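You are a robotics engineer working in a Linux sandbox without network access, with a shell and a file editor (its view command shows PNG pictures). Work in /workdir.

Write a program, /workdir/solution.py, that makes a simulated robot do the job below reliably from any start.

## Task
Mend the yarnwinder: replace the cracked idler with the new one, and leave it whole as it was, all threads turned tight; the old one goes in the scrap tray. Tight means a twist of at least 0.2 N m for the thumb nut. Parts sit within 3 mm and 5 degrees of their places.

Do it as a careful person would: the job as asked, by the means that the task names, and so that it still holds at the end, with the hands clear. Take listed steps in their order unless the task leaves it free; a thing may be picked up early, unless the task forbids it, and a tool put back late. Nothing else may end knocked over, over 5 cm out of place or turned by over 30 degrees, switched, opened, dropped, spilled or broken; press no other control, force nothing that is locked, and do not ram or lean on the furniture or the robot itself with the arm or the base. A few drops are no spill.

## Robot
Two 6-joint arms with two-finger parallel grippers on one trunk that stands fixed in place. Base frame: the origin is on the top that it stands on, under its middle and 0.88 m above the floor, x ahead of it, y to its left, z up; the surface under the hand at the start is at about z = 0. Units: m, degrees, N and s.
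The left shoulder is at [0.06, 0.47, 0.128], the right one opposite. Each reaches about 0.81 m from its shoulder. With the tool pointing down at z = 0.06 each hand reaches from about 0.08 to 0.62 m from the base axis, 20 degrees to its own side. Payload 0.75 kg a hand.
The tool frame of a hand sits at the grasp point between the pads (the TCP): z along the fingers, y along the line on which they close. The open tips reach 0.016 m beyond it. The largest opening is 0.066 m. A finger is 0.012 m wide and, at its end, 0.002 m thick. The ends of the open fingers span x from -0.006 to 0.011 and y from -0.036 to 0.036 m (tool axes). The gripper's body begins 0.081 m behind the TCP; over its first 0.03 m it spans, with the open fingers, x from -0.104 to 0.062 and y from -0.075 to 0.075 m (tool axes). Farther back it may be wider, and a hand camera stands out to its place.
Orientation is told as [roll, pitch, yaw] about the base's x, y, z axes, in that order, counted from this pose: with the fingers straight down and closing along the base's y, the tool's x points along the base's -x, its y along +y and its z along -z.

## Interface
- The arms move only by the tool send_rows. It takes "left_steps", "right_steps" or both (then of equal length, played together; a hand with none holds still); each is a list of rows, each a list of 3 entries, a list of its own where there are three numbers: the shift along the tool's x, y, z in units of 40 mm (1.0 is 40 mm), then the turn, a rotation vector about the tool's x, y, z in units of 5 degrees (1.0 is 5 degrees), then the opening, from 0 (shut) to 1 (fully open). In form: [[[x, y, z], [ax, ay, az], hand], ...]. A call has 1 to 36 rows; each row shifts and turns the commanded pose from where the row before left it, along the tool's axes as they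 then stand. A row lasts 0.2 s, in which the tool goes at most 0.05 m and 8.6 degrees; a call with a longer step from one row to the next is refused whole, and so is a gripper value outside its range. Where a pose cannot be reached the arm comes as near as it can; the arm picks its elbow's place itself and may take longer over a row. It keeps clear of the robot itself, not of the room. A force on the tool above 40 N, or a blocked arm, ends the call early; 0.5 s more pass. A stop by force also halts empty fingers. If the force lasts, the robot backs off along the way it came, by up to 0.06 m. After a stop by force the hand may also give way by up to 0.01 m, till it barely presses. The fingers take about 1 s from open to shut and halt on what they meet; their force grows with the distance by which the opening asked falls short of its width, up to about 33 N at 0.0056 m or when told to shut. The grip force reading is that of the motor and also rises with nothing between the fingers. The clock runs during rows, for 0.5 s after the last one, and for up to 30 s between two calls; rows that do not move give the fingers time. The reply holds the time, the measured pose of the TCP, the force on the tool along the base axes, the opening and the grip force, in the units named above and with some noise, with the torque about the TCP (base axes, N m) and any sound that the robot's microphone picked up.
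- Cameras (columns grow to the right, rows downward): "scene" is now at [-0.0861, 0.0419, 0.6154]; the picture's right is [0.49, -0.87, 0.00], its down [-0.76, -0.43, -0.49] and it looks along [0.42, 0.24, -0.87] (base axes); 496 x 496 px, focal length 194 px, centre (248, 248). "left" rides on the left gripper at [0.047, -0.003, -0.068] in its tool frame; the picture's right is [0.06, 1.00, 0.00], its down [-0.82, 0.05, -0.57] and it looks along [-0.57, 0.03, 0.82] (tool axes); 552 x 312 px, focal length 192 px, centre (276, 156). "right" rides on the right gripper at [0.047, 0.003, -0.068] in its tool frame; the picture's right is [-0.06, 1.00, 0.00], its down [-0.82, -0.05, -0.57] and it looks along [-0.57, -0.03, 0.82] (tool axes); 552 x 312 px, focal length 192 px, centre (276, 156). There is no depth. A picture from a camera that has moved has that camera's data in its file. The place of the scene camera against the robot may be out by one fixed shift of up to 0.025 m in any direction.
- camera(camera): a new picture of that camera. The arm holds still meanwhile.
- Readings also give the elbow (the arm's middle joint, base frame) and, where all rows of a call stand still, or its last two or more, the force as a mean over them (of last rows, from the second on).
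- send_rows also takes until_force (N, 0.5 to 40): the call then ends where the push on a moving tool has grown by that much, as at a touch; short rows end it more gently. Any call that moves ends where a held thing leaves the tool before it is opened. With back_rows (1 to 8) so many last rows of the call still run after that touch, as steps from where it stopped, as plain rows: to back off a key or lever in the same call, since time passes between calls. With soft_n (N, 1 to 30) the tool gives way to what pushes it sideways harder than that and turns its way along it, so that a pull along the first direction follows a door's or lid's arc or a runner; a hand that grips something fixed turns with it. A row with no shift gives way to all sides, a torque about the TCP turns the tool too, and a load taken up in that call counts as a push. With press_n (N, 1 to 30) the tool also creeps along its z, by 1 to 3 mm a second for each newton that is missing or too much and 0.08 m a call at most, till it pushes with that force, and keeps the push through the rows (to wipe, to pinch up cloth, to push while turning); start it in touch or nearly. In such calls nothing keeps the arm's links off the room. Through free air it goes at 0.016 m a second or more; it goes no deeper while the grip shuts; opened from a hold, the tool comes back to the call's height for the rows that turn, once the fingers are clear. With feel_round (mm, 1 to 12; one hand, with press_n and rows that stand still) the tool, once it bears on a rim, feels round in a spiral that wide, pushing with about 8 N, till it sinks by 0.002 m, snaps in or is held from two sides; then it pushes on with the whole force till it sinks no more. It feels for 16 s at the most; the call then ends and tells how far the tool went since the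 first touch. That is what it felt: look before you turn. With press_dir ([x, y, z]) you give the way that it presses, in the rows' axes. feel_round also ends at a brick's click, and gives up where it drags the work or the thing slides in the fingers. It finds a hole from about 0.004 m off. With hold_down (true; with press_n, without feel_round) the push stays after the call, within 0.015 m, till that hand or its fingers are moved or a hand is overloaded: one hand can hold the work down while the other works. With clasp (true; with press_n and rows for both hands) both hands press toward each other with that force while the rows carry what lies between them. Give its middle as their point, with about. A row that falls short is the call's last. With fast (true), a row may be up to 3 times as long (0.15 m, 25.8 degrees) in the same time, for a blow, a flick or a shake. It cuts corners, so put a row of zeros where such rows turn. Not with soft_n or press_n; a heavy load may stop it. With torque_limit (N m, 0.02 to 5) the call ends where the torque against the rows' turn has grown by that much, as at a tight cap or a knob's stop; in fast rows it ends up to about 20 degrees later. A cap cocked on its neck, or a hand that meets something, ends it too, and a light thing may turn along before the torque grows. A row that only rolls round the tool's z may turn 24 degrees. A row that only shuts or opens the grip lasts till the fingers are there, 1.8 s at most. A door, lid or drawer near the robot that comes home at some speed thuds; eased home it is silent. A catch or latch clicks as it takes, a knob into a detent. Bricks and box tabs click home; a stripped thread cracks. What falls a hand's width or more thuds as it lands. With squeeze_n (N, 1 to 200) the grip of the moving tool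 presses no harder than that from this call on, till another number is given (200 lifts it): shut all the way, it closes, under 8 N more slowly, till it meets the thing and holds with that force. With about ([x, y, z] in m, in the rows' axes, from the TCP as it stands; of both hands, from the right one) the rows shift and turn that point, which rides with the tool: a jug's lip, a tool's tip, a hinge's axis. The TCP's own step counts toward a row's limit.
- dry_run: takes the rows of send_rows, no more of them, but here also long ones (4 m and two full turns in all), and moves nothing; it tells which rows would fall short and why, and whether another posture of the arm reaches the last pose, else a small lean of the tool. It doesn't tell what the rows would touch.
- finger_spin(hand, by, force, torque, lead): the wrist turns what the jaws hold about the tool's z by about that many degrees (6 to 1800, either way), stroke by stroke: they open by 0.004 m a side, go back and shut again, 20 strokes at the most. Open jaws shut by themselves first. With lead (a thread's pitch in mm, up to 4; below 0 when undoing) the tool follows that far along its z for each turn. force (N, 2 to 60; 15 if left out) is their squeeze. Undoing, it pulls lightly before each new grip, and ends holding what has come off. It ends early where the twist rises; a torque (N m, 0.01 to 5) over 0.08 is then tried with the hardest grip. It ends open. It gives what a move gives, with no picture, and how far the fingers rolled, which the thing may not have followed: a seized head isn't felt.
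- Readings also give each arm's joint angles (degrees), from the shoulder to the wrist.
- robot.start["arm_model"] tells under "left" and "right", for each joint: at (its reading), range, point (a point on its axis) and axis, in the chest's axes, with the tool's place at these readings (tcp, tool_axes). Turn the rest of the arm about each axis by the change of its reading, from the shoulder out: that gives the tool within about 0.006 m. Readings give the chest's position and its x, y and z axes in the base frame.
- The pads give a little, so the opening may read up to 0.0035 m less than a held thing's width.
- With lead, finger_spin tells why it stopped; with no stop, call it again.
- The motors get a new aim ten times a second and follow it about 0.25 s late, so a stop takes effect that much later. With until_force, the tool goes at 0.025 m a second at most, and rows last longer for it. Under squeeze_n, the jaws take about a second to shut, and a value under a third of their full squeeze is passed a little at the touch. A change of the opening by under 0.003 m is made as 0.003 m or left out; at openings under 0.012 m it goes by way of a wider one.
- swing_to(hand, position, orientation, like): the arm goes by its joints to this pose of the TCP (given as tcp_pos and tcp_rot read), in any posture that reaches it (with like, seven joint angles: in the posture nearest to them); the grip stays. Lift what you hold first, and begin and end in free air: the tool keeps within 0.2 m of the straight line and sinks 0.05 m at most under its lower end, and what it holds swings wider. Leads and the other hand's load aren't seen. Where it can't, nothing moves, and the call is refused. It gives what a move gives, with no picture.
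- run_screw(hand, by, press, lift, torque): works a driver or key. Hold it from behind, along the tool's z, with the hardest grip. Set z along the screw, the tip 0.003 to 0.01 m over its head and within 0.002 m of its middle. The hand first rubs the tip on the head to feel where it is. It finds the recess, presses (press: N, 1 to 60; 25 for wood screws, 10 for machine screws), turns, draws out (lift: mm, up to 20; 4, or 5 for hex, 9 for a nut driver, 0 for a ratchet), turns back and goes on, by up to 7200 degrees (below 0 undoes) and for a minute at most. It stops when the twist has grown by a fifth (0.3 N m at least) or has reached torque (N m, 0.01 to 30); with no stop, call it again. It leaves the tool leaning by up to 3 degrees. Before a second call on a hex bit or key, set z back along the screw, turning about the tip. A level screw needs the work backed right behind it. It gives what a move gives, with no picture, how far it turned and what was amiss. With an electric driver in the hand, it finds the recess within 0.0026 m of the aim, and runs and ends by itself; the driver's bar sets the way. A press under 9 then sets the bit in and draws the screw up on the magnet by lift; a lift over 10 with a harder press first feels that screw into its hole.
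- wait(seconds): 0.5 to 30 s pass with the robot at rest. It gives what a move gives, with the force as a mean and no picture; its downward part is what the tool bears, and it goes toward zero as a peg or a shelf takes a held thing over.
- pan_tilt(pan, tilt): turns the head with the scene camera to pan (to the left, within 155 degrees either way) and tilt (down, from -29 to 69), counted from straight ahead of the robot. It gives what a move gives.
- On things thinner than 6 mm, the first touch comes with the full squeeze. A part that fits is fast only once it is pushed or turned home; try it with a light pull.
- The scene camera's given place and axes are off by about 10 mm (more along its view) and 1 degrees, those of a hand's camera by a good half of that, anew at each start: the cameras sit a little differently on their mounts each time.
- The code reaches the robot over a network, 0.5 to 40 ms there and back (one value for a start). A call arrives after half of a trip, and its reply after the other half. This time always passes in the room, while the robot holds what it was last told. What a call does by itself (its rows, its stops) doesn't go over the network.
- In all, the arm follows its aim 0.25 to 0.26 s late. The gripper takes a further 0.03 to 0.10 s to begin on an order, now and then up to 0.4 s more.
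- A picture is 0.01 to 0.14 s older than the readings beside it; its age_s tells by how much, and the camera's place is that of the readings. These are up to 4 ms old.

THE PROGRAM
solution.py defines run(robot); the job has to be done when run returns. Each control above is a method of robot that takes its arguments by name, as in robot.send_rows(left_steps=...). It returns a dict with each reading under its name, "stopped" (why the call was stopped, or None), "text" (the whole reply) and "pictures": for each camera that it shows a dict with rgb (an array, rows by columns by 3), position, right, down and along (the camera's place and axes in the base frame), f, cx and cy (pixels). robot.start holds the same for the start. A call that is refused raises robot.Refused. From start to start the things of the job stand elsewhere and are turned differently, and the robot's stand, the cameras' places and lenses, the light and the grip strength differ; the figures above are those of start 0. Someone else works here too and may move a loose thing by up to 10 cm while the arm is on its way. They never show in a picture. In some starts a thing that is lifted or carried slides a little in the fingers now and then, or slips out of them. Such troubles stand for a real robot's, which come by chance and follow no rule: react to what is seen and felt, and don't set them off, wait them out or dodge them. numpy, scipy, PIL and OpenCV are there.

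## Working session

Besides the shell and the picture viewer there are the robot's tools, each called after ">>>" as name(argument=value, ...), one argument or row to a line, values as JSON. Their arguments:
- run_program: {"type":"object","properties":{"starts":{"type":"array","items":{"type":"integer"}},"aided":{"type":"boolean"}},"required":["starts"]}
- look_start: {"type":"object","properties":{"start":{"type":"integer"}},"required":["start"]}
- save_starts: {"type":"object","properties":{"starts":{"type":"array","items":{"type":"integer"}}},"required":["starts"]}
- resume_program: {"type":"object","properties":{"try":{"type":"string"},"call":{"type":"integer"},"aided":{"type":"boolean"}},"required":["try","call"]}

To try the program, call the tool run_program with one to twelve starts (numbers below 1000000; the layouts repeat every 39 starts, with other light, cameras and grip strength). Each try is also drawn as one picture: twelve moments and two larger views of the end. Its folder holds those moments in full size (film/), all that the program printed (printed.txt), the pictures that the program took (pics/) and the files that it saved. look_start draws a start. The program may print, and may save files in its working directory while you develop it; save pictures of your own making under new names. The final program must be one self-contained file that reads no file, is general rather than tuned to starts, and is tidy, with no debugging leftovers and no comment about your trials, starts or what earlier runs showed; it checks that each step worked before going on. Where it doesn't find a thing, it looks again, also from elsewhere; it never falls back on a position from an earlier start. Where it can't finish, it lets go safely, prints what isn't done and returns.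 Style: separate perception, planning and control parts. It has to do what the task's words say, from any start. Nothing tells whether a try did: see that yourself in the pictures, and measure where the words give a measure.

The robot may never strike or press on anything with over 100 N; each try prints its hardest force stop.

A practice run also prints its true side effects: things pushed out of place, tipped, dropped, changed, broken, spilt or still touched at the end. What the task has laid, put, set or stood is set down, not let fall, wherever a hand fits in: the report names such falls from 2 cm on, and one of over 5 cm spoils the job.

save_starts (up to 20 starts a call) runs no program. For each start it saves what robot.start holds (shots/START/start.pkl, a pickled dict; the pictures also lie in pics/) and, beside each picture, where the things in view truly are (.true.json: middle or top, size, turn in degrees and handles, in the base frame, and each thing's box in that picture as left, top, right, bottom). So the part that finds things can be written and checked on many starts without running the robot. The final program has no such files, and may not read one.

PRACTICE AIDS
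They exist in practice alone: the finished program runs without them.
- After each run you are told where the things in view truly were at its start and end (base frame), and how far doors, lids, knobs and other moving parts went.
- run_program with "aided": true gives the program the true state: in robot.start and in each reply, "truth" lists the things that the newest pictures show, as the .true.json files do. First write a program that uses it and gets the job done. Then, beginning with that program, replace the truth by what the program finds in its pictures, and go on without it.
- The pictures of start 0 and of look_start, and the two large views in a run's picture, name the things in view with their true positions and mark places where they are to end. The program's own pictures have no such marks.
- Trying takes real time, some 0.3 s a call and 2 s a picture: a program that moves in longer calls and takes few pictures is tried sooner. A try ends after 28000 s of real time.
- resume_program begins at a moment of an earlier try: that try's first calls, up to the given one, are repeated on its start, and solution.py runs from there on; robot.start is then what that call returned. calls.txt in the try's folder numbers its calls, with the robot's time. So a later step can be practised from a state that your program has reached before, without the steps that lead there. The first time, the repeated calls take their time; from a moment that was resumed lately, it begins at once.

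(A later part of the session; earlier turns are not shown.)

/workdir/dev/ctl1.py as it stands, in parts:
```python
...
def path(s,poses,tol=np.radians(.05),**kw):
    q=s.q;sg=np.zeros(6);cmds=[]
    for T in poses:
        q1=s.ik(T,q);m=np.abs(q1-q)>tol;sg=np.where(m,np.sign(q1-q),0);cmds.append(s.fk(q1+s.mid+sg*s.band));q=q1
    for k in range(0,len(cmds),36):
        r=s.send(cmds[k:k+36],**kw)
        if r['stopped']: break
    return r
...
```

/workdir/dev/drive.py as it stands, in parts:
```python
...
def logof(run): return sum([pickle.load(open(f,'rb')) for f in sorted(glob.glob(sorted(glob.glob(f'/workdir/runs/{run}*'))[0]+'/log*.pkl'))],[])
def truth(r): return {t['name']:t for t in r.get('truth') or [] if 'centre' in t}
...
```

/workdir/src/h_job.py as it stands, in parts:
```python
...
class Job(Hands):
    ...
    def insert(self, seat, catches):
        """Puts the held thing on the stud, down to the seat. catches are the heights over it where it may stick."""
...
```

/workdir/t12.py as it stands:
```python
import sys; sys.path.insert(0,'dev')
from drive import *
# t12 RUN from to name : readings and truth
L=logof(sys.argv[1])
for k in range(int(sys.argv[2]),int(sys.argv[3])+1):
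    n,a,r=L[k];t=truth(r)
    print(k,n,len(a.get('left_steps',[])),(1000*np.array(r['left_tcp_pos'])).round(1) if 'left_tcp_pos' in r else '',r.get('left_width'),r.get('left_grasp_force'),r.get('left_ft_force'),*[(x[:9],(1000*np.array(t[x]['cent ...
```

>>> run_program(
  starts=[70,72,64,176,175,111],
  aided=true,
)

```text
start 70: the program ran to its end; ended at 889 s after 530 calls; force stops 0; side effects: none; picture: runs/044_start70/film.png
truly, at the start (base frame, m): yarnwinder base middle [0.182, 0.103, 0.059], turned -47.0 degrees; new idler middle [0.26, 0.282, 0.008], turned -124.0 degrees; wheel cover middle [0.171, 0.115, 0.051], turned -47.0 degrees; thumb nut middle [0.174, 0.111, 0.062], turned -47.0 degrees; winder crank middle [0.121, 0.168, 0.087], turned -47.0 degrees; winding cone middle [0.206, 0.077, 0.099], turned -47.0 degrees; scrap tray top [0.359, 0.303, 0.004], turned -99.0 degrees; stapler arm middle [0.25, 0.499, 0.041], turned to -0.0 degrees (shut 0.0, open 9.0); bag sealer plug middle [0.393, -0.57, 0.085], turned -90.0 degrees; stapler middle [0.25, 0.5, 0.016], turned -90.0 degrees; kitchen scale middle [0.3, -0.37, 0.009], turned -90.0 degrees; mount board card middle [0.45, 0.52, 0.002], turned -90.0 degrees; scrap tray middle [0.359, 0.303, 0.014], turned -99.0 degrees; paste pot middle [0.51, 0.4, 0.015], turned -90.0 degrees; ink pad middle [0.3, 0.71, 0.008], turned -90.0 degrees; repair ticket middle [0.43, 0.71, 0.001], turned -90.0 degrees
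truly, at the end (base frame, m): yarnwinder base middle [0.181, 0.107, 0.059], turned -48.0 degrees; wheel cover middle [0.17, 0.119, 0.05], turned -48.0 degrees; thumb nut middle [0.174, 0.114, 0.062], turned 165.0 degrees; winder crank middle [0.121, 0.174, 0.087], turned -49.0 degrees; winding cone middle [0.205, 0.08, 0.099], turned -44.0 degrees; cracked idler middle [0.36, 0.301, 0.012], turned -38.0 degrees; bag sealer plug middle [0.393, -0.57, 0.085], turned -90.0 degrees; kitchen scale middle [0.3, -0.37, 0.009], turned -90.0 degrees; scrap tray middle [0.36, 0.303, 0.014], turned -99.0 degrees; stapler arm middle [0.25, 0.499, 0.041], turned to -0.0 degrees (shut 0.0, open 9.0); stapler middle [0.25, 0.5, 0.016], turned -90.0 degrees; bag sealer cord middle [0.256, -0.704, 0.007]; weaving frame base middle [0.548, -0.455, 0.053], turned -85.0 degrees; carded fat quarter middle [0.25, -0.14, 0.008], turned 0.0 degrees; yarnwinder leaflet middle [0.53, 0.145, 0.133], turned -90.0 degrees
truly, parts that move: stapler arm turns from 0 (shut) to 9 (open) degrees: -0 at the start, -0 to -0 on the way, -0 at the end
[494] The nut is tight at a reading of 0.46 N m.
[529] The yarnwinder is mended.

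start 72: the program ran to its end; ended at 856 s after 518 calls; force stops 0; side effects: none; picture: runs/044_start72/film.png
truly, at the start (base frame, m): yarnwinder base middle [0.227, 0.139, 0.059], turned -111.0 degrees; new idler middle [0.152, 0.367, 0.008], turned -80.0 degrees; wheel cover middle [0.233, 0.154, 0.051], turned -111.0 degrees; thumb nut middle [0.231, 0.149, 0.062], turned -111.0 degrees; winder crank middle [0.259, 0.222, 0.087], turned -111.0 degrees; winding cone middle [0.214, 0.105, 0.099], turned -111.0 degrees; scrap tray top [0.304, 0.362, 0.004], turned -175.0 degrees; bag sealer plug middle [0.343, -0.52, 0.085], turned -90.0 degrees; scrap tray middle [0.304, 0.362, 0.014], turned -175.0 degrees; kitchen scale tare button middle [0.164, -0.375, 0.019], slid to -0.0 (shut 0.0, open 0.002); stapler arm middle [0.2, 0.549, 0.041], turned to -0.0 degrees (shut 0.0, open 9.0); kitchen scale middle [0.25, -0.32, 0.009], turned -90.0 degrees; yarnwinder leaflet middle [0.48, 0.195, 0.133], turned -90.0 degrees; stapler middle [0.2, 0.55, 0.016], turned -90.0 degrees; paste pot middle [0.46, 0.45, 0.015], turned -90.0 degrees; weaving frame base middle [0.494, -0.385, 0.053], turned -94.0 degrees
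truly, at the end (base frame, m): yarnwinder base middle [0.227, 0.14, 0.059], turned -111.0 degrees; wheel cover middle [0.233, 0.154, 0.05], turned -111.0 degrees; thumb nut middle [0.23, 0.149, 0.062], turned -141.0 degrees; winder crank middle [0.258, 0.221, 0.087], turned -111.0 degrees; winding cone middle [0.214, 0.106, 0.099], turned -111.0 degrees; cracked idler middle [0.304, 0.359, 0.012], turned -47.0 degrees; scrap tray top [0.306, 0.361, 0.004], turned -175.0 degrees; scrap tray middle [0.306, 0.361, 0.014], turned -175.0 degrees; bag sealer plug middle [0.343, -0.52, 0.085], turned -90.0 degrees; yarnwinder leaflet middle [0.483, 0.195, 0.133], turned -91.0 degrees; kitchen scale tare button middle [0.164, -0.375, 0.019], slid to -0.0 (shut 0.0, open 0.002); kitchen scale middle [0.25, -0.32, 0.009], turned -90.0 degrees; stapler arm middle [0.2, 0.549, 0.041], turned to -0.0 degrees (shut 0.0, open 9.0); stapler middle [0.2, 0.55, 0.016], turned -90.0 degrees; weaving frame base middle [0.494, -0.385, 0.053], turned -94.0 degrees; bag sealer cord middle [0.206, -0.654, 0.007]
truly, parts that move: kitchen scale tare button slides from 0 (shut) to 2 (open) mm: -0 at the start, -0 to -0 on the way, -0 at the end; stapler arm turns from 0 (shut) to 9 (open) degrees: -0 at the start, -0 to -0 on the way, -0 at the end
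[22] Beginning anew, because the new idler is not where it was.
[358] Beginning anew, because the nut slipped out of the fingers.
[487] The nut is tight at a reading of 0.45 N m.
[517] The yarnwinder is mended.

start 64: the program ran to its end; ended at 796 s after 455 calls; force stops 0; side effects: none; picture: runs/044_start64/film.png
truly, at the start (base frame, m): yarnwinder base middle [0.153, 0.12, 0.059], turned -94.0 degrees; new idler middle [0.237, 0.367, 0.008], turned -92.0 degrees; wheel cover middle [0.154, 0.136, 0.051], turned -94.0 degrees; thumb nut middle [0.154, 0.131, 0.062], turned -94.0 degrees; winder crank middle [0.159, 0.208, 0.087], turned -94.0 degrees; winding cone middle [0.151, 0.084, 0.099], turned -94.0 degrees; scrap tray top [0.344, 0.354, 0.004], turned 168.0 degrees; bag sealer plug middle [0.393, -0.52, 0.085], turned -90.0 degrees; stapler arm middle [0.25, 0.549, 0.041], turned to -0.0 degrees (shut 0.0, open 9.0); kitchen scale tare button middle [0.214, -0.375, 0.019], slid to -0.0 (shut 0.0, open 0.002); kitchen scale middle [0.3, -0.32, 0.009], turned -90.0 degrees; stapler middle [0.25, 0.55, 0.016], turned -90.0 degrees; scrap tray middle [0.344, 0.354, 0.014], turned 168.0 degrees; bag sealer cord middle [0.256, -0.654, 0.007]; mount board card middle [0.45, 0.57, 0.002], turned -90.0 degrees; paste pot middle [0.51, 0.45, 0.015], turned -90.0 degrees
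truly, at the end (base frame, m): yarnwinder base middle [0.152, 0.123, 0.059], turned -94.0 degrees; wheel cover middle [0.153, 0.138, 0.05], turned -94.0 degrees; thumb nut middle [0.152, 0.133, 0.062], turned -122.0 degrees; winder crank middle [0.158, 0.21, 0.087], turned -94.0 degrees; winding cone middle [0.149, 0.087, 0.099], turned -92.0 degrees; cracked idler middle [0.345, 0.354, 0.012], turned -101.0 degrees; bag sealer plug middle [0.393, -0.52, 0.085], turned -90.0 degrees; scrap tray middle [0.344, 0.354, 0.014], turned 168.0 degrees; kitchen scale tare button middle [0.214, -0.375, 0.019], slid to -0.0 (shut 0.0, open 0.002); kitchen scale middle [0.3, -0.32, 0.009], turned -90.0 degrees; stapler arm middle [0.25, 0.549, 0.041], turned to -0.0 degrees (shut 0.0, open 9.0); stapler middle [0.25, 0.55, 0.016], turned -90.0 degrees; bag sealer cord middle [0.256, -0.654, 0.007]; yarnwinder leaflet middle [0.53, 0.195, 0.133], turned -90.0 degrees; carded fat quarter middle [0.25, -0.09, 0.008], turned 0.0 degrees; weaving frame base middle [0.558, -0.378, 0.053], turned -86.0 degrees
truly, parts that move: stapler arm turns from 0 (shut) to 9 (open) degrees: -0 at the start, -0 to -0 on the way, -0 at the end; kitchen scale tare button slides from 0 (shut) to 2 (open) mm: -0 at the start, -0 to -0 on the way, -0 at the end
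[422] The nut is tight at a reading of 0.47 N m.
[454] The yarnwinder is mended.

start 176: the program ran to its end; ended at 879 s after 536 calls; force stops 0; side effects: none; picture: runs/044_start176/film.png
truly, at the start (base frame, m): yarnwinder base middle [0.314, 0.104, 0.059], turned -104.0 degrees; drive wheel middle [0.33, 0.167, 0.043], turned -104.0 degrees; new idler middle [0.212, 0.335, 0.008], turned -79.0 degrees; wheel cover middle [0.318, 0.119, 0.051], turned -104.0 degrees; thumb nut middle [0.316, 0.114, 0.062], turned -104.0 degrees; winder crank middle [0.335, 0.189, 0.087], turned -104.0 degrees; winding cone middle [0.305, 0.069, 0.099], turned -104.0 degrees; cracked idler middle [0.316, 0.114, 0.035], turned -104.0 degrees; scrap tray top [0.349, 0.303, 0.004], turned -81.0 degrees; bag sealer plug middle [0.393, -0.57, 0.085], turned -90.0 degrees; stapler arm middle [0.25, 0.499, 0.041], turned to -0.0 degrees (shut 0.0, open 9.0); scrap tray middle [0.349, 0.303, 0.014], turned -81.0 degrees; stapler middle [0.25, 0.5, 0.016], turned -90.0 degrees; kitchen scale tare button middle [0.214, -0.425, 0.019], slid to -0.0 (shut 0.0, open 0.002); kitchen scale middle [0.3, -0.37, 0.009], turned -90.0 degrees; paste pot middle [0.51, 0.4, 0.015], turned -90.0 degrees
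truly, at the end (base frame, m): yarnwinder base middle [0.314, 0.104, 0.059], turned -104.0 degrees; wheel cover middle [0.318, 0.119, 0.05], turned -104.0 degrees; thumb nut middle [0.316, 0.114, 0.062], turned 122.0 degrees; winder crank middle [0.335, 0.19, 0.087], turned -104.0 degrees; winding cone middle [0.305, 0.069, 0.099], turned -105.0 degrees; cracked idler middle [0.351, 0.302, 0.012], turned -6.0 degrees; scrap tray top [0.351, 0.302, 0.004], turned -81.0 degrees; scrap tray middle [0.351, 0.302, 0.014], turned -81.0 degrees; yarnwinder leaflet middle [0.53, 0.145, 0.133], turned -90.0 degrees; bag sealer plug middle [0.393, -0.57, 0.085], turned -90.0 degrees; paste pot middle [0.51, 0.4, 0.015], turned -90.0 degrees; kitchen scale tare button middle [0.214, -0.425, 0.019], slid to -0.0 (shut 0.0, open 0.002); kitchen scale middle [0.3, -0.37, 0.009], turned -90.0 degrees; stapler arm middle [0.25, 0.499, 0.041], turned to -0.0 degrees (shut 0.0, open 9.0); stapler middle [0.25, 0.5, 0.016], turned -90.0 degrees; mount board card middle [0.45, 0.52, 0.002], turned -90.0 degrees
truly, parts that move: stapler arm turns from 0 (shut) to 9 (open) degrees: -0 at the start, -0 to -0 on the way, -0 at the end; kitchen scale tare button slides from 0 (shut) to 2 (open) mm: -0 at the start, -0 to -0 on the way, -0 at the end
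[214] Beginning anew, because the new idler is not where it was.
[502] The nut is tight at a reading of 0.48 N m.
[535] The yarnwinder is mended.

start 175: the program ran to its end; ended at 429 s after 244 calls; force stops 0; side effects: none; picture: runs/044_start175/film.png
truly, at the start (base frame, m): yarnwinder base middle [0.211, 0.079, 0.059], turned -69.0 degrees; drive wheel middle [0.187, 0.14, 0.043], turned -69.0 degrees; new idler middle [0.211, 0.285, 0.008], turned -68.0 degrees; wheel cover middle [0.205, 0.094, 0.051], turned -69.0 degrees; thumb nut middle [0.207, 0.089, 0.062], turned -69.0 degrees; winder crank middle [0.179, 0.162, 0.087], turned -69.0 degrees; winding cone middle [0.224, 0.046, 0.099], turned -69.0 degrees; cracked idler middle [0.207, 0.089, 0.035], turned -69.0 degrees; scrap tray top [0.369, 0.307, 0.004], turned -84.0 degrees; bag sealer plug middle [0.393, -0.57, 0.085], turned -90.0 degrees; stapler arm middle [0.25, 0.499, 0.041], turned to -0.0 degrees (shut 0.0, open 9.0); stapler middle [0.25, 0.5, 0.016], turned -90.0 degrees; kitchen scale tare button middle [0.214, -0.425, 0.019], slid to -0.0 (shut 0.0, open 0.002); scrap tray middle [0.369, 0.307, 0.014], turned -84.0 degrees; kitchen scale middle [0.3, -0.37, 0.009], turned -90.0 degrees; mount board card middle [0.45, 0.52, 0.002], turned -90.0 degrees
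truly, at the end (base frame, m): yarnwinder base middle [0.211, 0.079, 0.059], turned -69.0 degrees; new idler middle [0.211, 0.285, 0.008], turned -68.0 degrees; wheel cover middle [0.205, 0.095, 0.051], turned -69.0 degrees; thumb nut middle [0.33, 0.14, 0.007], turned -152.0 degrees; winder crank middle [0.179, 0.162, 0.087], turned -71.0 degrees; winding cone middle [0.224, 0.045, 0.099], turned -68.0 degrees; scrap tray top [0.369, 0.307, 0.004], turned -84.0 degrees; bag sealer plug middle [0.393, -0.57, 0.085], turned -90.0 degrees; carded fat quarter middle [0.25, -0.14, 0.008], turned 0.0 degrees; kitchen scale tare button middle [0.214, -0.425, 0.019], slid to -0.0 (shut 0.0, open 0.002); kitchen scale middle [0.3, -0.37, 0.009], turned -90.0 degrees; scrap tray middle [0.369, 0.307, 0.014], turned -84.0 degrees; yarnwinder leaflet middle [0.53, 0.145, 0.133], turned -90.0 degrees; rolled tape measure middle [0.39, -0.15, 0.009], turned 90.0 degrees; bag sealer cord middle [0.256, -0.704, 0.007]; weaving frame base middle [0.56, -0.438, 0.053], turned -90.0 degrees
truly, parts that move: stapler arm turns from 0 (shut) to 9 (open) degrees: -0 at the start, -0 to -0 on the way, -0 at the end; kitchen scale tare button slides from 0 (shut) to 2 (open) mm: -0 at the start, -0 to -0 on the way, -0 at the end
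[156] Beginning anew, because the cover did not come away.
[174] Beginning anew, because the cover did not come away.
[191] Beginning anew, because the cover did not come away.
[208] Beginning anew, because the cover did not come away.
[225] Beginning anew, because the cover did not come away.
[243] Beginning anew, because the cover did not come away.
[243] Stopped, because it went wrong again and again. Not done: park works, remove old idler, fit new idler, refit works, set crank, refit nut, scrap old idler, set crank

start 111: the program ran to its end; ended at 836 s after 481 calls; force stops 0; side effects: none; picture: runs/044_start111/film.png
truly, at the start (base frame, m): yarnwinder base middle [0.227, 0.139, 0.059], turned -111.0 degrees; new idler middle [0.152, 0.367, 0.008], turned -80.0 degrees; wheel cover middle [0.233, 0.154, 0.051], turned -111.0 degrees; thumb nut middle [0.231, 0.149, 0.062], turned -111.0 degrees; winder crank middle [0.259, 0.222, 0.087], turned -111.0 degrees; winding cone middle [0.214, 0.105, 0.099], turned -111.0 degrees; scrap tray top [0.304, 0.362, 0.004], turned -175.0 degrees; bag sealer plug middle [0.343, -0.52, 0.085], turned -90.0 degrees; scrap tray middle [0.304, 0.362, 0.014], turned -175.0 degrees; yarnwinder leaflet middle [0.48, 0.195, 0.133], turned -90.0 degrees; kitchen scale tare button middle [0.164, -0.375, 0.019], slid to -0.0 (shut 0.0, open 0.002); kitchen scale middle [0.25, -0.32, 0.009], turned -90.0 degrees; weaving frame base middle [0.494, -0.385, 0.053], turned -94.0 degrees; bag sealer cord middle [0.206, -0.654, 0.007]; stapler arm middle [0.2, 0.549, 0.041], turned to -0.0 degrees (shut 0.0, open 9.0); paste pot middle [0.46, 0.45, 0.015], turned -90.0 degrees
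truly, at the end (base frame, m): yarnwinder base middle [0.227, 0.139, 0.059], turned -111.0 degrees; wheel cover middle [0.234, 0.154, 0.05], turned -111.0 degrees; thumb nut middle [0.231, 0.149, 0.062], turned -18.0 degrees; winder crank middle [0.26, 0.222, 0.087], turned -113.0 degrees; winding cone middle [0.214, 0.105, 0.099], turned -113.0 degrees; cracked idler middle [0.304, 0.361, 0.012], turned -86.0 degrees; scrap tray top [0.305, 0.361, 0.004], turned -175.0 degrees; scrap tray middle [0.305, 0.361, 0.014], turned -175.0 degrees; bag sealer plug middle [0.343, -0.52, 0.085], turned -90.0 degrees; yarnwinder leaflet middle [0.484, 0.195, 0.133], turned -91.0 degrees; kitchen scale tare button middle [0.164, -0.375, 0.019], slid to -0.0 (shut 0.0, open 0.002); kitchen scale middle [0.25, -0.32, 0.009], turned -90.0 degrees; stapler arm middle [0.2, 0.549, 0.041], turned to -0.0 degrees (shut 0.0, open 9.0); stapler middle [0.2, 0.55, 0.016], turned -90.0 degrees; weaving frame base middle [0.494, -0.385, 0.053], turned -94.0 degrees; bag sealer cord middle [0.206, -0.654, 0.007]
truly, parts that move: kitchen scale tare button slides from 0 (shut) to 2 (open) mm: -0 at the start, -0 to -0 on the way, -0 at the end; stapler arm turns from 0 (shut) to 9 (open) degrees: -0 at the start, -0 to -0 on the way, -0 at the end
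[309] Beginning anew, because the nut is not where it was.
[447] The nut is tight at a reading of 0.54 N m.
[480] The yarnwinder is mended.
```

```bash
cd /workdir; sed -n '1,8p' runs/044_start175/trace.txt | cut -c1-200; awk '/STEP park_works/,0' runs/044_start175/trace.txt | cut -c1-200 | head -30; python3 t12.py 044_start175 148 156 "wheel cover" "yarnwinder base" | cut -c1-200; python3 - <<'EOF'
import sys; sys.path.insert(0,'dev')
from drive import *
for run in ('044_start72','044_start111'):
    L=logof(run);last=None
    for k,(n,a,r) in enumerate(L):
        t=truth(r).get('yarnwinder leaflet')
        if t and t['centre']!=last: print(run,k,t['centre'],t.get('size'),r.get('left_tcp_pos'),r.get('left_tcp_rot'));last=t['centre']
EOF
```

```text
[0] STEP survey clock 0.0 real 0 yarbas[211,79,59]y-69t0 newidl[211,285,8]y-68t0 whecov[205,94,51]y-69t0 thunut[207,89,62]y-69t0 wincra[179,162,87]y-69t1 wincon[224,46,99]y-69t0 craidl[207,89,35]y-69t
[1]   route to [190.  156.5 271.  -69.    0. ] z 271 rows 1
[3]   route to [190.  156.5 271.  -69.    0. ] z 271 rows 1
[5]   look base NO bas84/120 cov61/77 cra9/52 con11/43 nut4/16 old0/0 han108/133 ag [] d [0. 0. 0. 0.] tcp [-59.9  -0.  269.6   0.1   0.4] nut 55.00 crank 0.0
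[5]   look base OK bas140/151 cov83/83 cra38/43 con28/41 nut17/17 old0/0 han108/133 ag [0.78] d [-0.   2.4  4.8  0.5] tcp [-77.8  14.  268.6  -0.4   3.1] nut 54.99 crank -0.2
[7]   look base OK bas77/90 cov72/72 cra42/42 con35/41 nut25/25 old0/0 han113/130 ag [0.82] d [-0.8 -2.  -1.1  0.1] tcp [-38.2   2.2 214.1  39.8   1.3] nut 54.99 crank 0.1
[9]   look base OK bas91/99 cov77/77 cra40/40 con30/43 nut25/25 old0/0 han116/132 ag [0.77] d [ 0.6 -0.1  0.2 -0.2] tcp [-40.2   0.6 211.4 -39.3   1.5] nut 54.99 crank -0.0
[11]   look base OK bas132/156 cov68/68 cra35/40 con25/40 nut21/25 old0/0 han117/133 ag [0.74] d [ 0.2 -0.8  0.6  0.1] tcp [-110.     0.2  223.1   -0.5    0.6] nut 54.99 crank -0.0
[139] STEP park_works clock None real 1310 yarbas[211,79,59]y-69t0 newidl[211,285,8]y-68t0 whecov[205,94,51]y-69t0 thunut[330,140,7]y-152t0 wincra[179,162,87]y-69t1 wincon[224,45,99]y-69t0 scrtra[369,
[139]   route to [197.5  98.6 161.5 -68.6   0. ] z 56 126 162 162 rows 10 10
[142]   look base OK bas107/114 cov83/87 cra9/9 con40/53 old0/0 han120/133 ag [0.85] d [-0.3  0.2 -0.1  0.1] tcp [-11.1   0.3 161.2  -0.1   0.1] crank 0.0
[143]   route to [197.7  98.8  86.5 -68.5   0. ] z 151 87 rows 7
[145]   look base OK bas130/161 cov115/122 cra11/11 con24/40 old0/0 han132/133 ag [0.77] d [-0.4 -0.7 -0.5  0. ] tcp [-12.9   0.2  89.6  -0.    0.1] crank 0.1
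[146]   settle [ 0.6 -0.1 -0.7  0.   0.1 -0. ] droop [-0.  -1.1 -0.1  0.1 -0.2 -0.1]
[148]   look base OK bas134/168 cov119/136 cra12/12 con8/19 old0/0 han124/124 ag [0.76] d [ 0.2 -0.2 -0.3 -0. ] tcp [-14.    0.1  62.3   0.1   0.1] crank 0.1
[149]   settle [ 0.2 -0.2 -0.6 -0.   0.  -0. ] droop [-0.  -1.  -0.2  0.1 -0.2 -0.1]
[152]   push miss [-0.7 -0.  -0. ] held z 11.0
[153]   load cover cov91/112 cra12/12 con18/27 [ 13.    0.1 -61.9   0.2   0. ] w 53.3
[153]   look base NO bas22/22 old0/0 han124/124 ag [0.] d [0. 0. 0. 0.] tcp [-12.3  -0.2  73.3  -0.1   0.2]
[154]   push miss [-0.7 -0.1 -6.6] held z 7.4
[156] PRINT Beginning anew, because the cover did not come away. yarbas[211,79,59]y-69t0 newidl[211,285,8]y-68t0 whecov[205,94,51]y-69t0 thunut[330,140,7]y-152t0 wincra[179,161,87]y-69t1 wincon[224,45
[157]   push miss [1.  0.1 1.5] held z 
[157]   route to [196.8  99.2 161.5 -68.5   0. ] z 108 rows 6
[159]   look base OK bas101/115 cov87/90 cra10/10 con39/52 old0/0 han117/133 ag [0.82] d [0.  0.5 0.3 0.1] tcp [-12.5   0.1 160.3  -0.6   0.3] crank 0.1
[160]   route to [196.9  99.5  87.6 -68.4   0. ] z 151 88 rows 7
[162]   look base OK bas140/160 cov114/122 cra12/12 con24/41 old0/0 han132/133 ag [0.79] d [ 0.2 -0.4 -0.4 -0. ] tcp [-13.6  -0.6  89.7  -0.4   0.1] crank 0.1
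[164]   settle [ 0.  -0.5 -0.  -0.   0.   0. ] droop [-0.  -1.  -0.1  0.1 -0.3 -0.1]
[166]   look base OK bas132/168 cov118/135 cra13/13 con8/23 old0/0 han119/119 ag [0.76] d [-0.1 -0.2  0.3 -0. ] tcp [-14.1  -0.   61.5  -0.1   0.1] crank 0.1
[167]   settle [-0.1  0.4 -0.4 -0.  -0.1 -0.1] droop [-0.  -0.9 -0.2  0.1 -0.3 -0.1]
[170]   push miss [-1.   0.2  0.8] held z 10.3
[171]   load cover cov104/131 cra10/11 con19/28 [ 11.4  -0.2 -61.7  -0.1   0.3] w 53.3
[171]   look base NO bas60/71 old0/0 han119/119 ag [0.] d [0. 0. 0. 0.] tcp [-11.    0.3  72.3  -0.    0. ]
[172]   push miss [-1.7 -0.1 -7.6] held z 8.3
[174] PRINT Beginning anew, because the cover did not come away. yarbas[211,79,59]y-69t0 newidl[211,285,8]y-68t0 whecov[205,94,51]y-69t0 thunut[330,140,7]y-152t0 wincra[179,162,87]y-69t1 wincon[224,46
[175]   push miss [-1.2  0.1  0.8] held z 
[175]   route to [195.9  99.6 161.6 -68.4   0. ] z 110 rows 6
[177]   look base OK bas109/114 cov83/85 cra3/9 con37/53 old0/0 han118/133 ag [0.84] d [-0.8  0.9  0.3  0. ] tcp [-10.2  -1.6 160.9  -0.3   0.5] crank 0.1
[178]   route to [196.4 101.1  87.6 -68.3   0. ] z 151 88 rows 7
148 camera 0  None None None ('wheel cov', [205.0, 94.0, 51.0], -69.0) ('yarnwinde', [211.0, 79.0, 59.0], -69.0)
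149 send_rows 1 [196.7  89.5  62.2] 0.0659 0.1 [-3.5, 14.9, -0.1] ('wheel cov', [205.0, 94.0, 51.0], -69.0) ('yarnwinde', [211.0, 79.0, 59.0], -69.0)
150 send_rows 1 [196.5  89.8  62.3] 0.0659 0.1 [1.3, -2.7, -1.0] ('wheel cov', [205.0, 94.0, 51.0], -69.0) ('yarnwinde', [211.0, 79.0, 59.0], -69.0)
151 send_rows 4 [196.4  89.8  62.3] 0.0533 33.5 [1.5, -5.0, 0.4] ('wheel cov', [205.0, 94.0, 51.0], -69.0) ('yarnwinde', [211.0, 79.0, 59.0], -69.0)
152 send_rows 4 [196.7  89.1  73.3] 0.0533 32.9 [-0.5, 0.8, -15.4] ('wheel cov', [205.0, 93.0, 62.0], -69.0) ('yarnwinde', [211.0, 79.0, 59.0], -69.0)
153 camera 0  None None None ('wheel cov', [205.0, 93.0, 62.0], -69.0) ('yarnwinde', [211.0, 79.0, 59.0], -69.0)
154 send_rows 4 [196.6  89.1  69.4] 0.0533 32.8 [0.8, -1.6, 9.9] ('wheel cov', [205.0, 93.0, 58.0], -69.0) ('yarnwinde', [211.0, 79.0, 59.0], -69.0)
155 send_rows 1 [196.5  89.4  69.2] 0.0533 32.9 [3.1, -8.4, -0.6] ('wheel cov', [205.0, 94.0, 58.0], -69.0) ('yarnwinde', [211.0, 79.0, 59.0], -69.0)
156 send_rows 4 [196.5  89.5  69. ] 0.0659 0.1 [0.3, -3.7, -1.9] ('wheel cov', [205.0, 94.0, 51.0], -69.0) ('yarnwinde', [211.0, 79.0, 59.0], -69.0)
044_start72 0 [0.48, 0.195, 0.133] [0.42, 0.193, 0.265] [0.2761, 0.376, 0.3364] [0.2, 0.2, 0.0]
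044_start72 210 [0.483, 0.195, 0.133] [0.42, 0.193, 0.265] [0.305, 0.3695, 0.0593] [-2.6, -0.2, -14.9]
044_start111 0 [0.48, 0.195, 0.133] [0.42, 0.193, 0.265] [0.2791, 0.3121, 0.335] [0.2, 0.2, 0.0]
044_start111 192 [0.484, 0.195, 0.133] [0.42, 0.193, 0.265] [0.3054, 0.3685, 0.0589] [-2.0, 0.1, -15.1]
```

```bash
cd /workdir; wc -l src/*.py; ls runs | tail -5; cat src/e_lookout.py
```

```text
  150 src/a_geometry.py
  176 src/b_models.py
  129 src/c_pictures.py
  225 src/d_world.py
  171 src/e_lookout.py
  154 src/f_planner.py
  114 src/g_arm.py
  415 src/h_job.py
 1534 total
044_start175
044_start176
044_start64
044_start70
044_start72
def plan_view(solids, origin, size, sign):
    """A raster of the solids' tops (sign 1) or undersides (sign -1); infinite where there is none."""
    image = np.full(size[::-1], -np.inf, np.float32)
    for corners in sorted(solids, key=lambda corners: (sign * corners[:, 2]).max()):
        outline = cv2.convexHull(((corners[:, :2] - origin) / Table.STEP).round().astype(np.int32))
        cv2.fillConvexPoly(image, outline, float((sign * corners[:, 2]).max()))
    return sign * image


class Table:
    """A map of how high unknown things on the table can be, from the space that the pictures show to be empty."""

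    STEP, ORIGIN, SIZE = 5, np.array([-100, -300]), np.array([160, 210])
    LEVELS = (240, 200, 160, 130, 100, 80, 60, 45, 30, 15, 0)
    MAST_RADIUS = 28        # the robot's own, at the origin

    def __init__(self):
        self.cells = self.ORIGIN + self.STEP * grid(*map(np.arange, self.SIZE))
        self.heights = np.full(len(self.cells), float(self.LEVELS[0]))

    def note(self, picture, world):
        depths = world.depths(picture)[0]
        clear = np.where(bare(picture.shades), np.inf, np.where(np.isinf(depths), 0, depths + 25))
        clear[np.isnan(picture.shades[..., 0])] = 0
        for z in self.LEVELS:
            points = carried(inverse(picture.camera.pose), np.c_[self.cells, np.full(len(self.cells), z)])
            pixels = picture.pixels(points)
            seen = np.flatnonzero(picture.shows(pixels) & (points[:, 2] > 20))
            columns, rows = pixels[seen].round().astype(int).T
            empty = seen[points[seen, 2] < clear[rows, columns]]
            self.heights[empty] = np.minimum(self.heights[empty], z)
        self.heights[np.isfinite(self.known(world)).ravel()] = 0

    def known(self, world, without=None):
        """The tops of the known things that are not in the hand."""
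        solids = [carried(thing.pose, solid.corners) for thing in world.things if thing.known
                  and not thing.rides_on(world.hand) and not thing.rides_on(without) for solid in thing.solids]
        return plan_view(solids, self.ORIGIN, self.SIZE, 1)

    def height(self, world, place, without):
        """The top of the known things at a place."""
        return self.known(world, without).ravel()[np.linalg.norm(self.cells - place[:2, 3], axis=1) < self.STEP].max(initial=0)

    def block(self, place, radius, height):
        near = np.linalg.norm(self.cells - place[:2, 3], axis=1) < radius
        self.heights[near] = np.maximum(self.heights[near], height)

    def image(self, world, without=None):
        heights = np.where(np.linalg.norm(self.cells, axis=1) < self.MAST_RADIUS, self.LEVELS[0], self.heights)
        heights = heights.reshape(self.SIZE[::-1]).astype(np.float32)
        return np.maximum(cv2.morphologyEx(heights, cv2.MORPH_OPEN, np.ones((3, 3))), self.known(world, without))


class Lookout:
    """Takes the pictures and keeps the world true to them."""

    TILES = grid(np.arange(120, 481, 120), np.arange(-60, 541, 120))
    STANDING, LEANING = spread(8, 0.1, 0.05, 5), spread(8, 8, 15, 5)        # of a thing just found

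    def __init__(self, robot, world):
        self.robot, self.world, self.table = robot, world, Table()

    def begin(self):
        """Makes a first guess at each thing by the scene camera."""
        world = self.world
        world.put(world.cover, world.base, flat(), spread(0.3, 0.1, 0.1, 0.3))
        world.put(world.crank, world.cover, flat(DRIVE_X), spread(0.4, 0.2, 0.5, 10))
        world.put(world.cone, world.cover, flat(SPINDLE_X), spread(0.4, 0.2, 0.5))
        world.put(world.nut, world.base, flat(z=COVER_TOP), spread(0.1, 0.2))
        world.put(world.old, world.base, flat(z=IDLER_SEAT), spread(0.1))
        picture = Picture(self.robot.start["pictures"]["scene"], world.head)
        for thing in (world.base, world.tray, world.new):
            world.put(thing, None, flat(), self.STANDING)
            thing.local = world.search(picture, thing, self.TILES, np.arange(0, thing.period, 15))[0]

    def map_from_head(self):
        """Adds the scene camera's first picture to the map, once the winder's true place tells that camera's error."""
        world = self.world
        picture = Picture(self.robot.start["pictures"]["scene"], world.head)
        seen = world.search(picture, world.base, world.base.pose[None, :2, 3], yaw_of(world.base.pose) + np.array([-4, 4]))[0]
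        world.head.local = flat(*(world.base.pose - seen)[:2, 3]) @ world.head.local
        saved = world.save()
        world.fit(picture, world.parts(world.base) + [world.tray, world.new], (4, 3, 2, 2))
        self.table.note(picture, world)
        world.restore(saved)

    def picture(self):
        """A new picture from the hand, in which a held thing is measured at once."""
        world = self.world
        picture = Picture(self.robot.camera(camera="left")["pictures"]["left"], world.camera)
        if world.held:
            self.measure_load(picture)
        picture.shades[world.depths(picture)[1]] = np.nan
        return picture

    def measure_load(self, picture):
        world, held = self.world, self.world.held
        for slack, reaches in ((0.4, (6, 4, 3, 2, 2)), (6, (30, 22, 16, 12, 8, 5, 3, 2, 2))):
            saved = world.save()
            world.loosen(held, spread(slack, slack, slack, slack * (held.period > 1)))
            world.fit(picture, world.parts(held), reaches)
            if share([held]) > 0.6:
                return
            world.restore(saved)

    def confirm(self, picture, thing, slack, least=0.55):
        """Corrects the estimate of a thing, if the picture shows it about where it is thought to be."""
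        world, saved = self.world, self.world.save()
        world.loosen(thing, spread(slack, yaw=slack / 2 * (thing.period > 1)))
        world.fit(picture, world.parts(thing) + [world.hand] * (world.held is None))
        if share(world.parts(thing)) > least and world.agreement(picture, thing) > 0.33:
            self.table.note(picture, world)
            return True
        world.restore(saved)
        return False

    def find_fingers(self, picture):
        """Measures the hand camera's place by the fingers, trying from ever farther off its given place."""
        world = self.world
        for offset in sorted(itertools.product((0, -7, 7), (0, -7, 7), (0, -12, 12)), key=np.linalg.norm):
            world.put(world.camera, world.hand, world.camera_mount @ flat(*offset), spread(4.5, 7, 0.5, 0.5))
            world.fit(picture, [world.hand], (25, 16, 12, 8, 5, 3, 2, 2))
            if share([world.hand]) > 0.68:
                return True
        return False

    def find_crank(self):
        """Measures how the crank is turned."""
        world, picture, scores = self.world, self.picture(), {}
        for yaw in range(-180, 180, 10):
            world.crank.local = flat(DRIVE_X, yaw=yaw)
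            scores[yaw] = world.agreement(picture, world.crank)
        world.put(world.crank, world.cover, flat(DRIVE_X, yaw=max(scores, key=scores.get)), spread(0.4, 0.5, 0.5, 8))
        if not self.confirm(picture, world.base, 0.5) or share([world.crank]) < 0.5:
            raise Upset("the crank is not seen")

    def find(self, thing, anywhere):
        """Looks for a thing where it was, and then at each other likely place."""
        world, picture = self.world, self.picture()
        if thing is world.hand:
            return self.find_fingers(picture)
        if self.confirm(picture, thing, 5):
            return True
        for guess in self.guesses(picture, thing, anywhere):
            saved = world.save()
            world.put(thing, *guess)
            if self.confirm(picture, thing, 0, 0.76 if thing.name in SEATS else 0.55):
                return True
            world.restore(saved)
        return False

    def guesses(self, picture, thing, anywhere):
        """Where a thing may have got to: nearby, on the stud, on or against other things, or, if so told, anywhere."""
        world, yaws = self.world, np.arange(0, thing.period, 15)
        near = thing.pose[:2, 3] + grid((-55, 55), (-55, 55))
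        if len(yaws) > 1:
            yield None, world.search(picture, thing, near, yaw_of(thing.pose) + np.array([-15, 0, 15]))[0], self.STANDING
        poses = world.search(picture, thing, np.vstack([near] + [self.TILES] * anywhere), yaws)[:2]
        yield from ((None, pose, self.STANDING) for pose in poses)
        if thing.name in SEATS:
            if not any(SEATS.get(other.name) == SEATS[thing.name] and other.parent is world.base for other in world.things):
                yield world.base, flat(z=SEATS[thing.name]), spread(0.3, 3, 0.3)
            for floor, z, xs in ((world.cover, COVER_TOP, (-50, 40)), (world.base, BASE_TOP, (-50, 70)),
                                 (world.tray, TRAY_FLOOR, (0,))):
                centres = carried(floor.pose, [(x, 0, z) for x in xs])
                poses += world.search(picture, thing, centres[:, :2], yaws, centres[0, 2])[:1]
                if self.table.height(world, poses[-1], thing) > centres[0, 2] - 3:
                    yield None, poses[-1], self.STANDING
            yield from ((None, pose, self.LEANING) for pose in poses)
```

```bash
cd /workdir; cat src/d_world.py
```

```text
# ======================================================================================================
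# Perception: where everything is
# ======================================================================================================

def spread(xy=0.0, z=0.0, tilt=0.0, yaw=0.0):
    """Standard deviations of a pose, from mm and degrees."""
    return np.array([xy, xy, z, *np.radians([tilt, tilt, yaw])])


class Thing:
    """A rigid part with its pose on a parent, or on the table where it has none."""

    def __init__(self, name, slot):
        self.name, self.slot, self.solids = name, slot, SHAPES.get(name, [])
        self.period, self.grip = PERIODS.get(name, 360), GRIPS.get(name)
        self.parent = self.local = None
        self.lean = 0                                   # of the hand, to take it
        self.edges_found = self.edges_sought = 0        # in the latest fit

    @property
    def known(self):
        return self.local is not None and (self.parent is None or self.parent.known)

    @property
    def pose(self):
        return self.local if self.parent is None else self.parent.pose @ self.local

    def seen_from(self, other):
        return inverse(other.pose) @ self.pose

    def rides_on(self, other):
        return self is other or self.parent is not None and self.parent.rides_on(other)


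def share(things):
    """What share of the things' edges the latest fit found."""
    return sum(thing.edges_found for thing in things) / max(12, sum(thing.edges_sought for thing in things))


class World:
    """A Kalman filter over the poses of the things and cameras and the errors of the arm's joints."""

    def __init__(self, chain, camera_mount, head_pose):
        names = ["hand", "camera", "head", *SHAPES]
        self.things = [Thing(name, slice(6 * k, 6 * k + 6)) for k, name in enumerate(names, 1)]
        (self.hand, self.camera, self.head, self.base, self.cover, self.crank, self.cone, self.nut,
         self.old, self.new, self.tray) = self.things
        self.chain, self.camera_mount, self.joints, self.width = chain, camera_mount, None, None
        self.bias, self.sag = np.zeros(6), np.zeros(6)      # joint errors; sag adds to them under the works
        self.covariance = np.zeros((6 * len(names) + 6,) * 2)
        self.loosen(self.hand, np.radians([1.5, 1.5, 1.5, 3, 3, 3]))
        self.covariance[:6, :6] = np.diag(np.radians([0.05, 0.4, 0.4, 0.2, 0.4, 0.1]) ** 2)
        self.put(self.camera, self.hand, camera_mount, spread())
        self.put(self.head, None, head_pose, spread(14, 14, 1, 1))

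    @property
    def held(self):
        return next((thing for thing in self.things if thing.parent is self.hand and thing is not self.camera), None)

    @property
    def laden(self):
        return self.held is self.cover

    @property
    def joint_error(self):
        return self.bias + self.laden * self.sag

    def arm_moved(self, joints, width):
        if self.joints is not None:
            moved = np.abs(joints - self.joints)
            self.loosen(self.hand, np.radians(0.15) * np.sqrt(moved + 0.5 * moved[1:5].max()))
        if width != self.width:
            self.hand.solids = finger_shape(width)
        for idler in (self.old, self.new):
            factor = min(1, (width + 1) / 54) if idler is self.held else 1
            idler.solids = [Squashed(solid, factor) for solid in SHAPES[idler.name]]
        self.joints, self.width = joints, width
        self.hand.local = self.chain.pose(joints + self.joint_error)

    def put(self, thing, parent, local, deviations):
        """Starts the estimate of a thing afresh."""
        thing.parent, thing.local = parent, local
        self.covariance[thing.slot] = self.covariance[:, thing.slot] = 0
        self.loosen(thing, deviations)

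    def attach(self, thing, parent, deviations):
        self.put(thing, parent, thing.seen_from(parent), deviations)

    def loosen(self, thing, deviations):
        self.covariance[thing.slot, thing.slot] += np.diag(np.square(deviations))

    def parts(self, thing):
        return [other for other in self.things if other.rides_on(thing)]

    def save(self):
        places = [(thing.parent, thing.local) for thing in self.things]
        return places, self.bias.copy(), self.sag.copy(), self.covariance.copy()

    def restore(self, saved):
        places, self.bias, self.sag, self.covariance = saved
        for thing, place in zip(self.things, places):
            thing.parent, thing.local = place

    def twists(self, thing):
        """How the thing moves with each of the filter's numbers."""
        twists = np.zeros((6, len(self.covariance)))
        while thing not in (None, self.hand):
            rot, pos = thing.pose[:3, :3], thing.pose[:3, 3]
            twists[:, thing.slot] = np.block([[rot, np.cross(pos, rot.T).T], [np.zeros((3, 3)), rot]])
            thing = thing.parent
        if thing is self.hand:
            twists[:, thing.slot] = self.chain.forward(self.joints + self.joint_error)[1]
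            twists[:, :6] = self.laden * twists[:, thing.slot]
        return twists

    def shift(self, step):
        self.sag += step[:6]
        self.bias += step[self.hand.slot]
        self.hand.local = self.chain.pose(self.joints + self.joint_error)
        for thing in self.things[1:]:
            if thing.known:
                thing.local = nudged(thing.local, step[thing.slot])

    def scene(self, camera):
        """The known things, and their (pose, solids) in the camera's frame."""
        things = [thing for thing in self.things if thing.known and thing.solids]
        return things, [(thing.seen_from(camera), thing.solids) for thing in things]

    def depths(self, picture):
        """For each pixel the depth of the nearest known thing, and whether that is the hand or its load."""
        things, bodies = self.scene(picture.camera)
        columns, rows = [np.arange(1, end, 3) for end in picture.size]
        depth, _, index = cast(bodies, picture.rays(grid(columns, rows)))
        own = np.array([thing.rides_on(self.hand) for thing in things] + [False])[index]
        depth, own = [cv2.resize(part.reshape(len(rows), -1).astype(np.float32), tuple(picture.size.tolist()),
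                                 interpolation=cv2.INTER_NEAREST) for part in (depth, own)]
        return cv2.erode(depth, np.ones((7, 7))), cv2.dilate(own, np.ones((7, 7))) > 0

    def fit(self, picture, sought, reaches=(12, 8, 5, 3, 2, 2)):
        """Corrects the estimates by the edges of the sought things."""
        gain = prior = self.covariance
        total = np.zeros(len(prior))
        for thing in sought:
            thing.edges_found = thing.edges_sought = 0
        for most in reaches:
            things, bodies = self.scene(picture.camera)
            index, points, normals, paints, rough = visible_edges(picture, bodies, [things.index(t) for t in sought])
            if not len(index):
                break
            eye = picture.camera.pose
            slope = np.c_[normals, -(normals * points[:, :2]).sum(1) / points[:, 2]] * picture.focal / points[:, 2:]
            slope = slope @ eye[:3, :3].T
            wrenches, jacobian = np.c_[slope, np.cross(carried(eye, points), slope)], np.zeros((len(index), len(prior)))
            for thing in sought:
                own = index == things.index(thing)
                jacobian[own] = wrenches[own] @ (self.twists(thing) - self.twists(picture.camera))
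            reach = rough + np.minimum(most, 2 + 3 * np.sqrt(np.maximum((jacobian @ prior * jacobian).sum(1), 0)))
            offsets, sureness = picture.find_edges(picture.pixels(points), normals, paints, reach)
            step = np.zeros(len(prior))
            for turn in range(4):
                scale = np.hypot(max(0.6, most / (3 + turn)), 2 * rough)
                weights = sureness / (1 + rough ** 2) / (1 + ((offsets - jacobian @ step) / scale) ** 2) ** 2
                information = jacobian.T @ (jacobian * weights[:, None])
                gain = np.linalg.solve(np.eye(len(prior)) + prior @ information, prior)
                step = gain @ (jacobian.T @ (weights * offsets) + information @ total) - total
            self.shift(step)
            total += step
            found = (sureness > 0.2) & (np.abs(offsets - jacobian @ step) < 0.8 + rough)
            for thing in sought:
                own = index == things.index(thing)
                thing.edges_found, thing.edges_sought = found[own].sum(), own.sum()
        self.covariance = (gain + gain.T) / 2

    def appearance(self, picture, thing, pose=None):
        """Points of the thing, its riders and the table around it, as the camera should see them, with their paints.

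        Given a pose, the thing is taken to stand there, and nothing else to hide it.
        """
        eye = picture.camera.pose
        things, bodies = self.scene(picture.camera)
        if pose is not None:
            things = [other for other in things if other.rides_on(thing)]
            bodies = [(inverse(eye) @ pose @ other.seen_from(thing), other.solids) for other in things]
        own = np.array([other.rides_on(thing) for other in things] + [False])
        corners = picture.pixels(np.vstack([carried(place, solid.corners) for (place, solids), mine in zip(bodies, own)
                                            for solid in solids if mine]))
        low, high = np.clip([corners.min(0), corners.max(0)], -picture.size / 2, 1.5 * picture.size)
        step = max(np.sqrt(np.prod(high - low)) / 26, 0.5)
        columns, rows = [np.arange(start - 3 * step, end + 3 * step, step) for start, end in zip(low, high)]
        rays = picture.rays(grid(columns, rows))
        depth, paints, index = cast(bodies, rays)
        rays = rays @ eye[:3, :3].T
        around = cv2.dilate(own[index].reshape(len(rows), -1).astype(np.uint8), np.ones((5, 5))).ravel() > 0
        around &= (index < 0) & (rays[:, 2] < 0) & (pose is None or pose[2, 3] == 0)
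        keep = (own[index] | around) & (paints != PAINT["any"])
        depth = np.where(index < 0, -eye[2, 3] / np.minimum(rays[:, 2], -1e-6), depth)
        return eye[:3, 3] + (rays * depth[:, None])[keep], paints[keep]

    def agreement(self, picture, thing):
        """How well the colours agree, from 0 to 1, with the thing's being where it is thought to be."""
        points, paints = self.appearance(picture, thing)
        inside = picture.shows(picture.pixels(carried(inverse(picture.camera.pose), points)))
        return picture.match(points[None, inside], paints[inside])[0] if inside.sum() > 20 else 0.0

    def scan(self, picture, thing, centre, reach, step, yaws):
        """The best (score, pose) for the thing within reach of centre, at any of these yaws."""
        shifts = grid(*[np.arange(-reach, reach + 1e-6, step)] * 2)
        shifts, best = np.c_[shifts, np.zeros(len(shifts))], (0.0, flat(*centre))
        for yaw in yaws:
            points, paints = self.appearance(picture, thing, flat(*centre, yaw=yaw))
            if len(points) > 20:
                scores = picture.match(points + shifts[:, None], paints)
                if scores.max() > best[0]:
                    best = scores.max(), flat(*(centre + shifts[scores.argmax()]), yaw=yaw)
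        return best

    def search(self, picture, thing, centres, yaws, z=0):
        """The likeliest poses for a thing that stands at height z, within 60 mm of any of the centres."""
        rough = [self.scan(picture, thing, (x, y, z), 60, 4 if len(yaws) == 1 else 7.5, yaws) for x, y in centres]
        rough.sort(key=lambda found: -found[0])
        turns = [0] if len(yaws) == 1 else np.arange(-9, 10, 3)
        fine = [self.scan(picture, thing, pose[:3, 3], 9, 1.5, yaw_of(pose) + np.array(turns)) for _, pose in rough[:4]]
        return [pose for _, pose in sorted(fine, key=lambda found: -found[0])]
```

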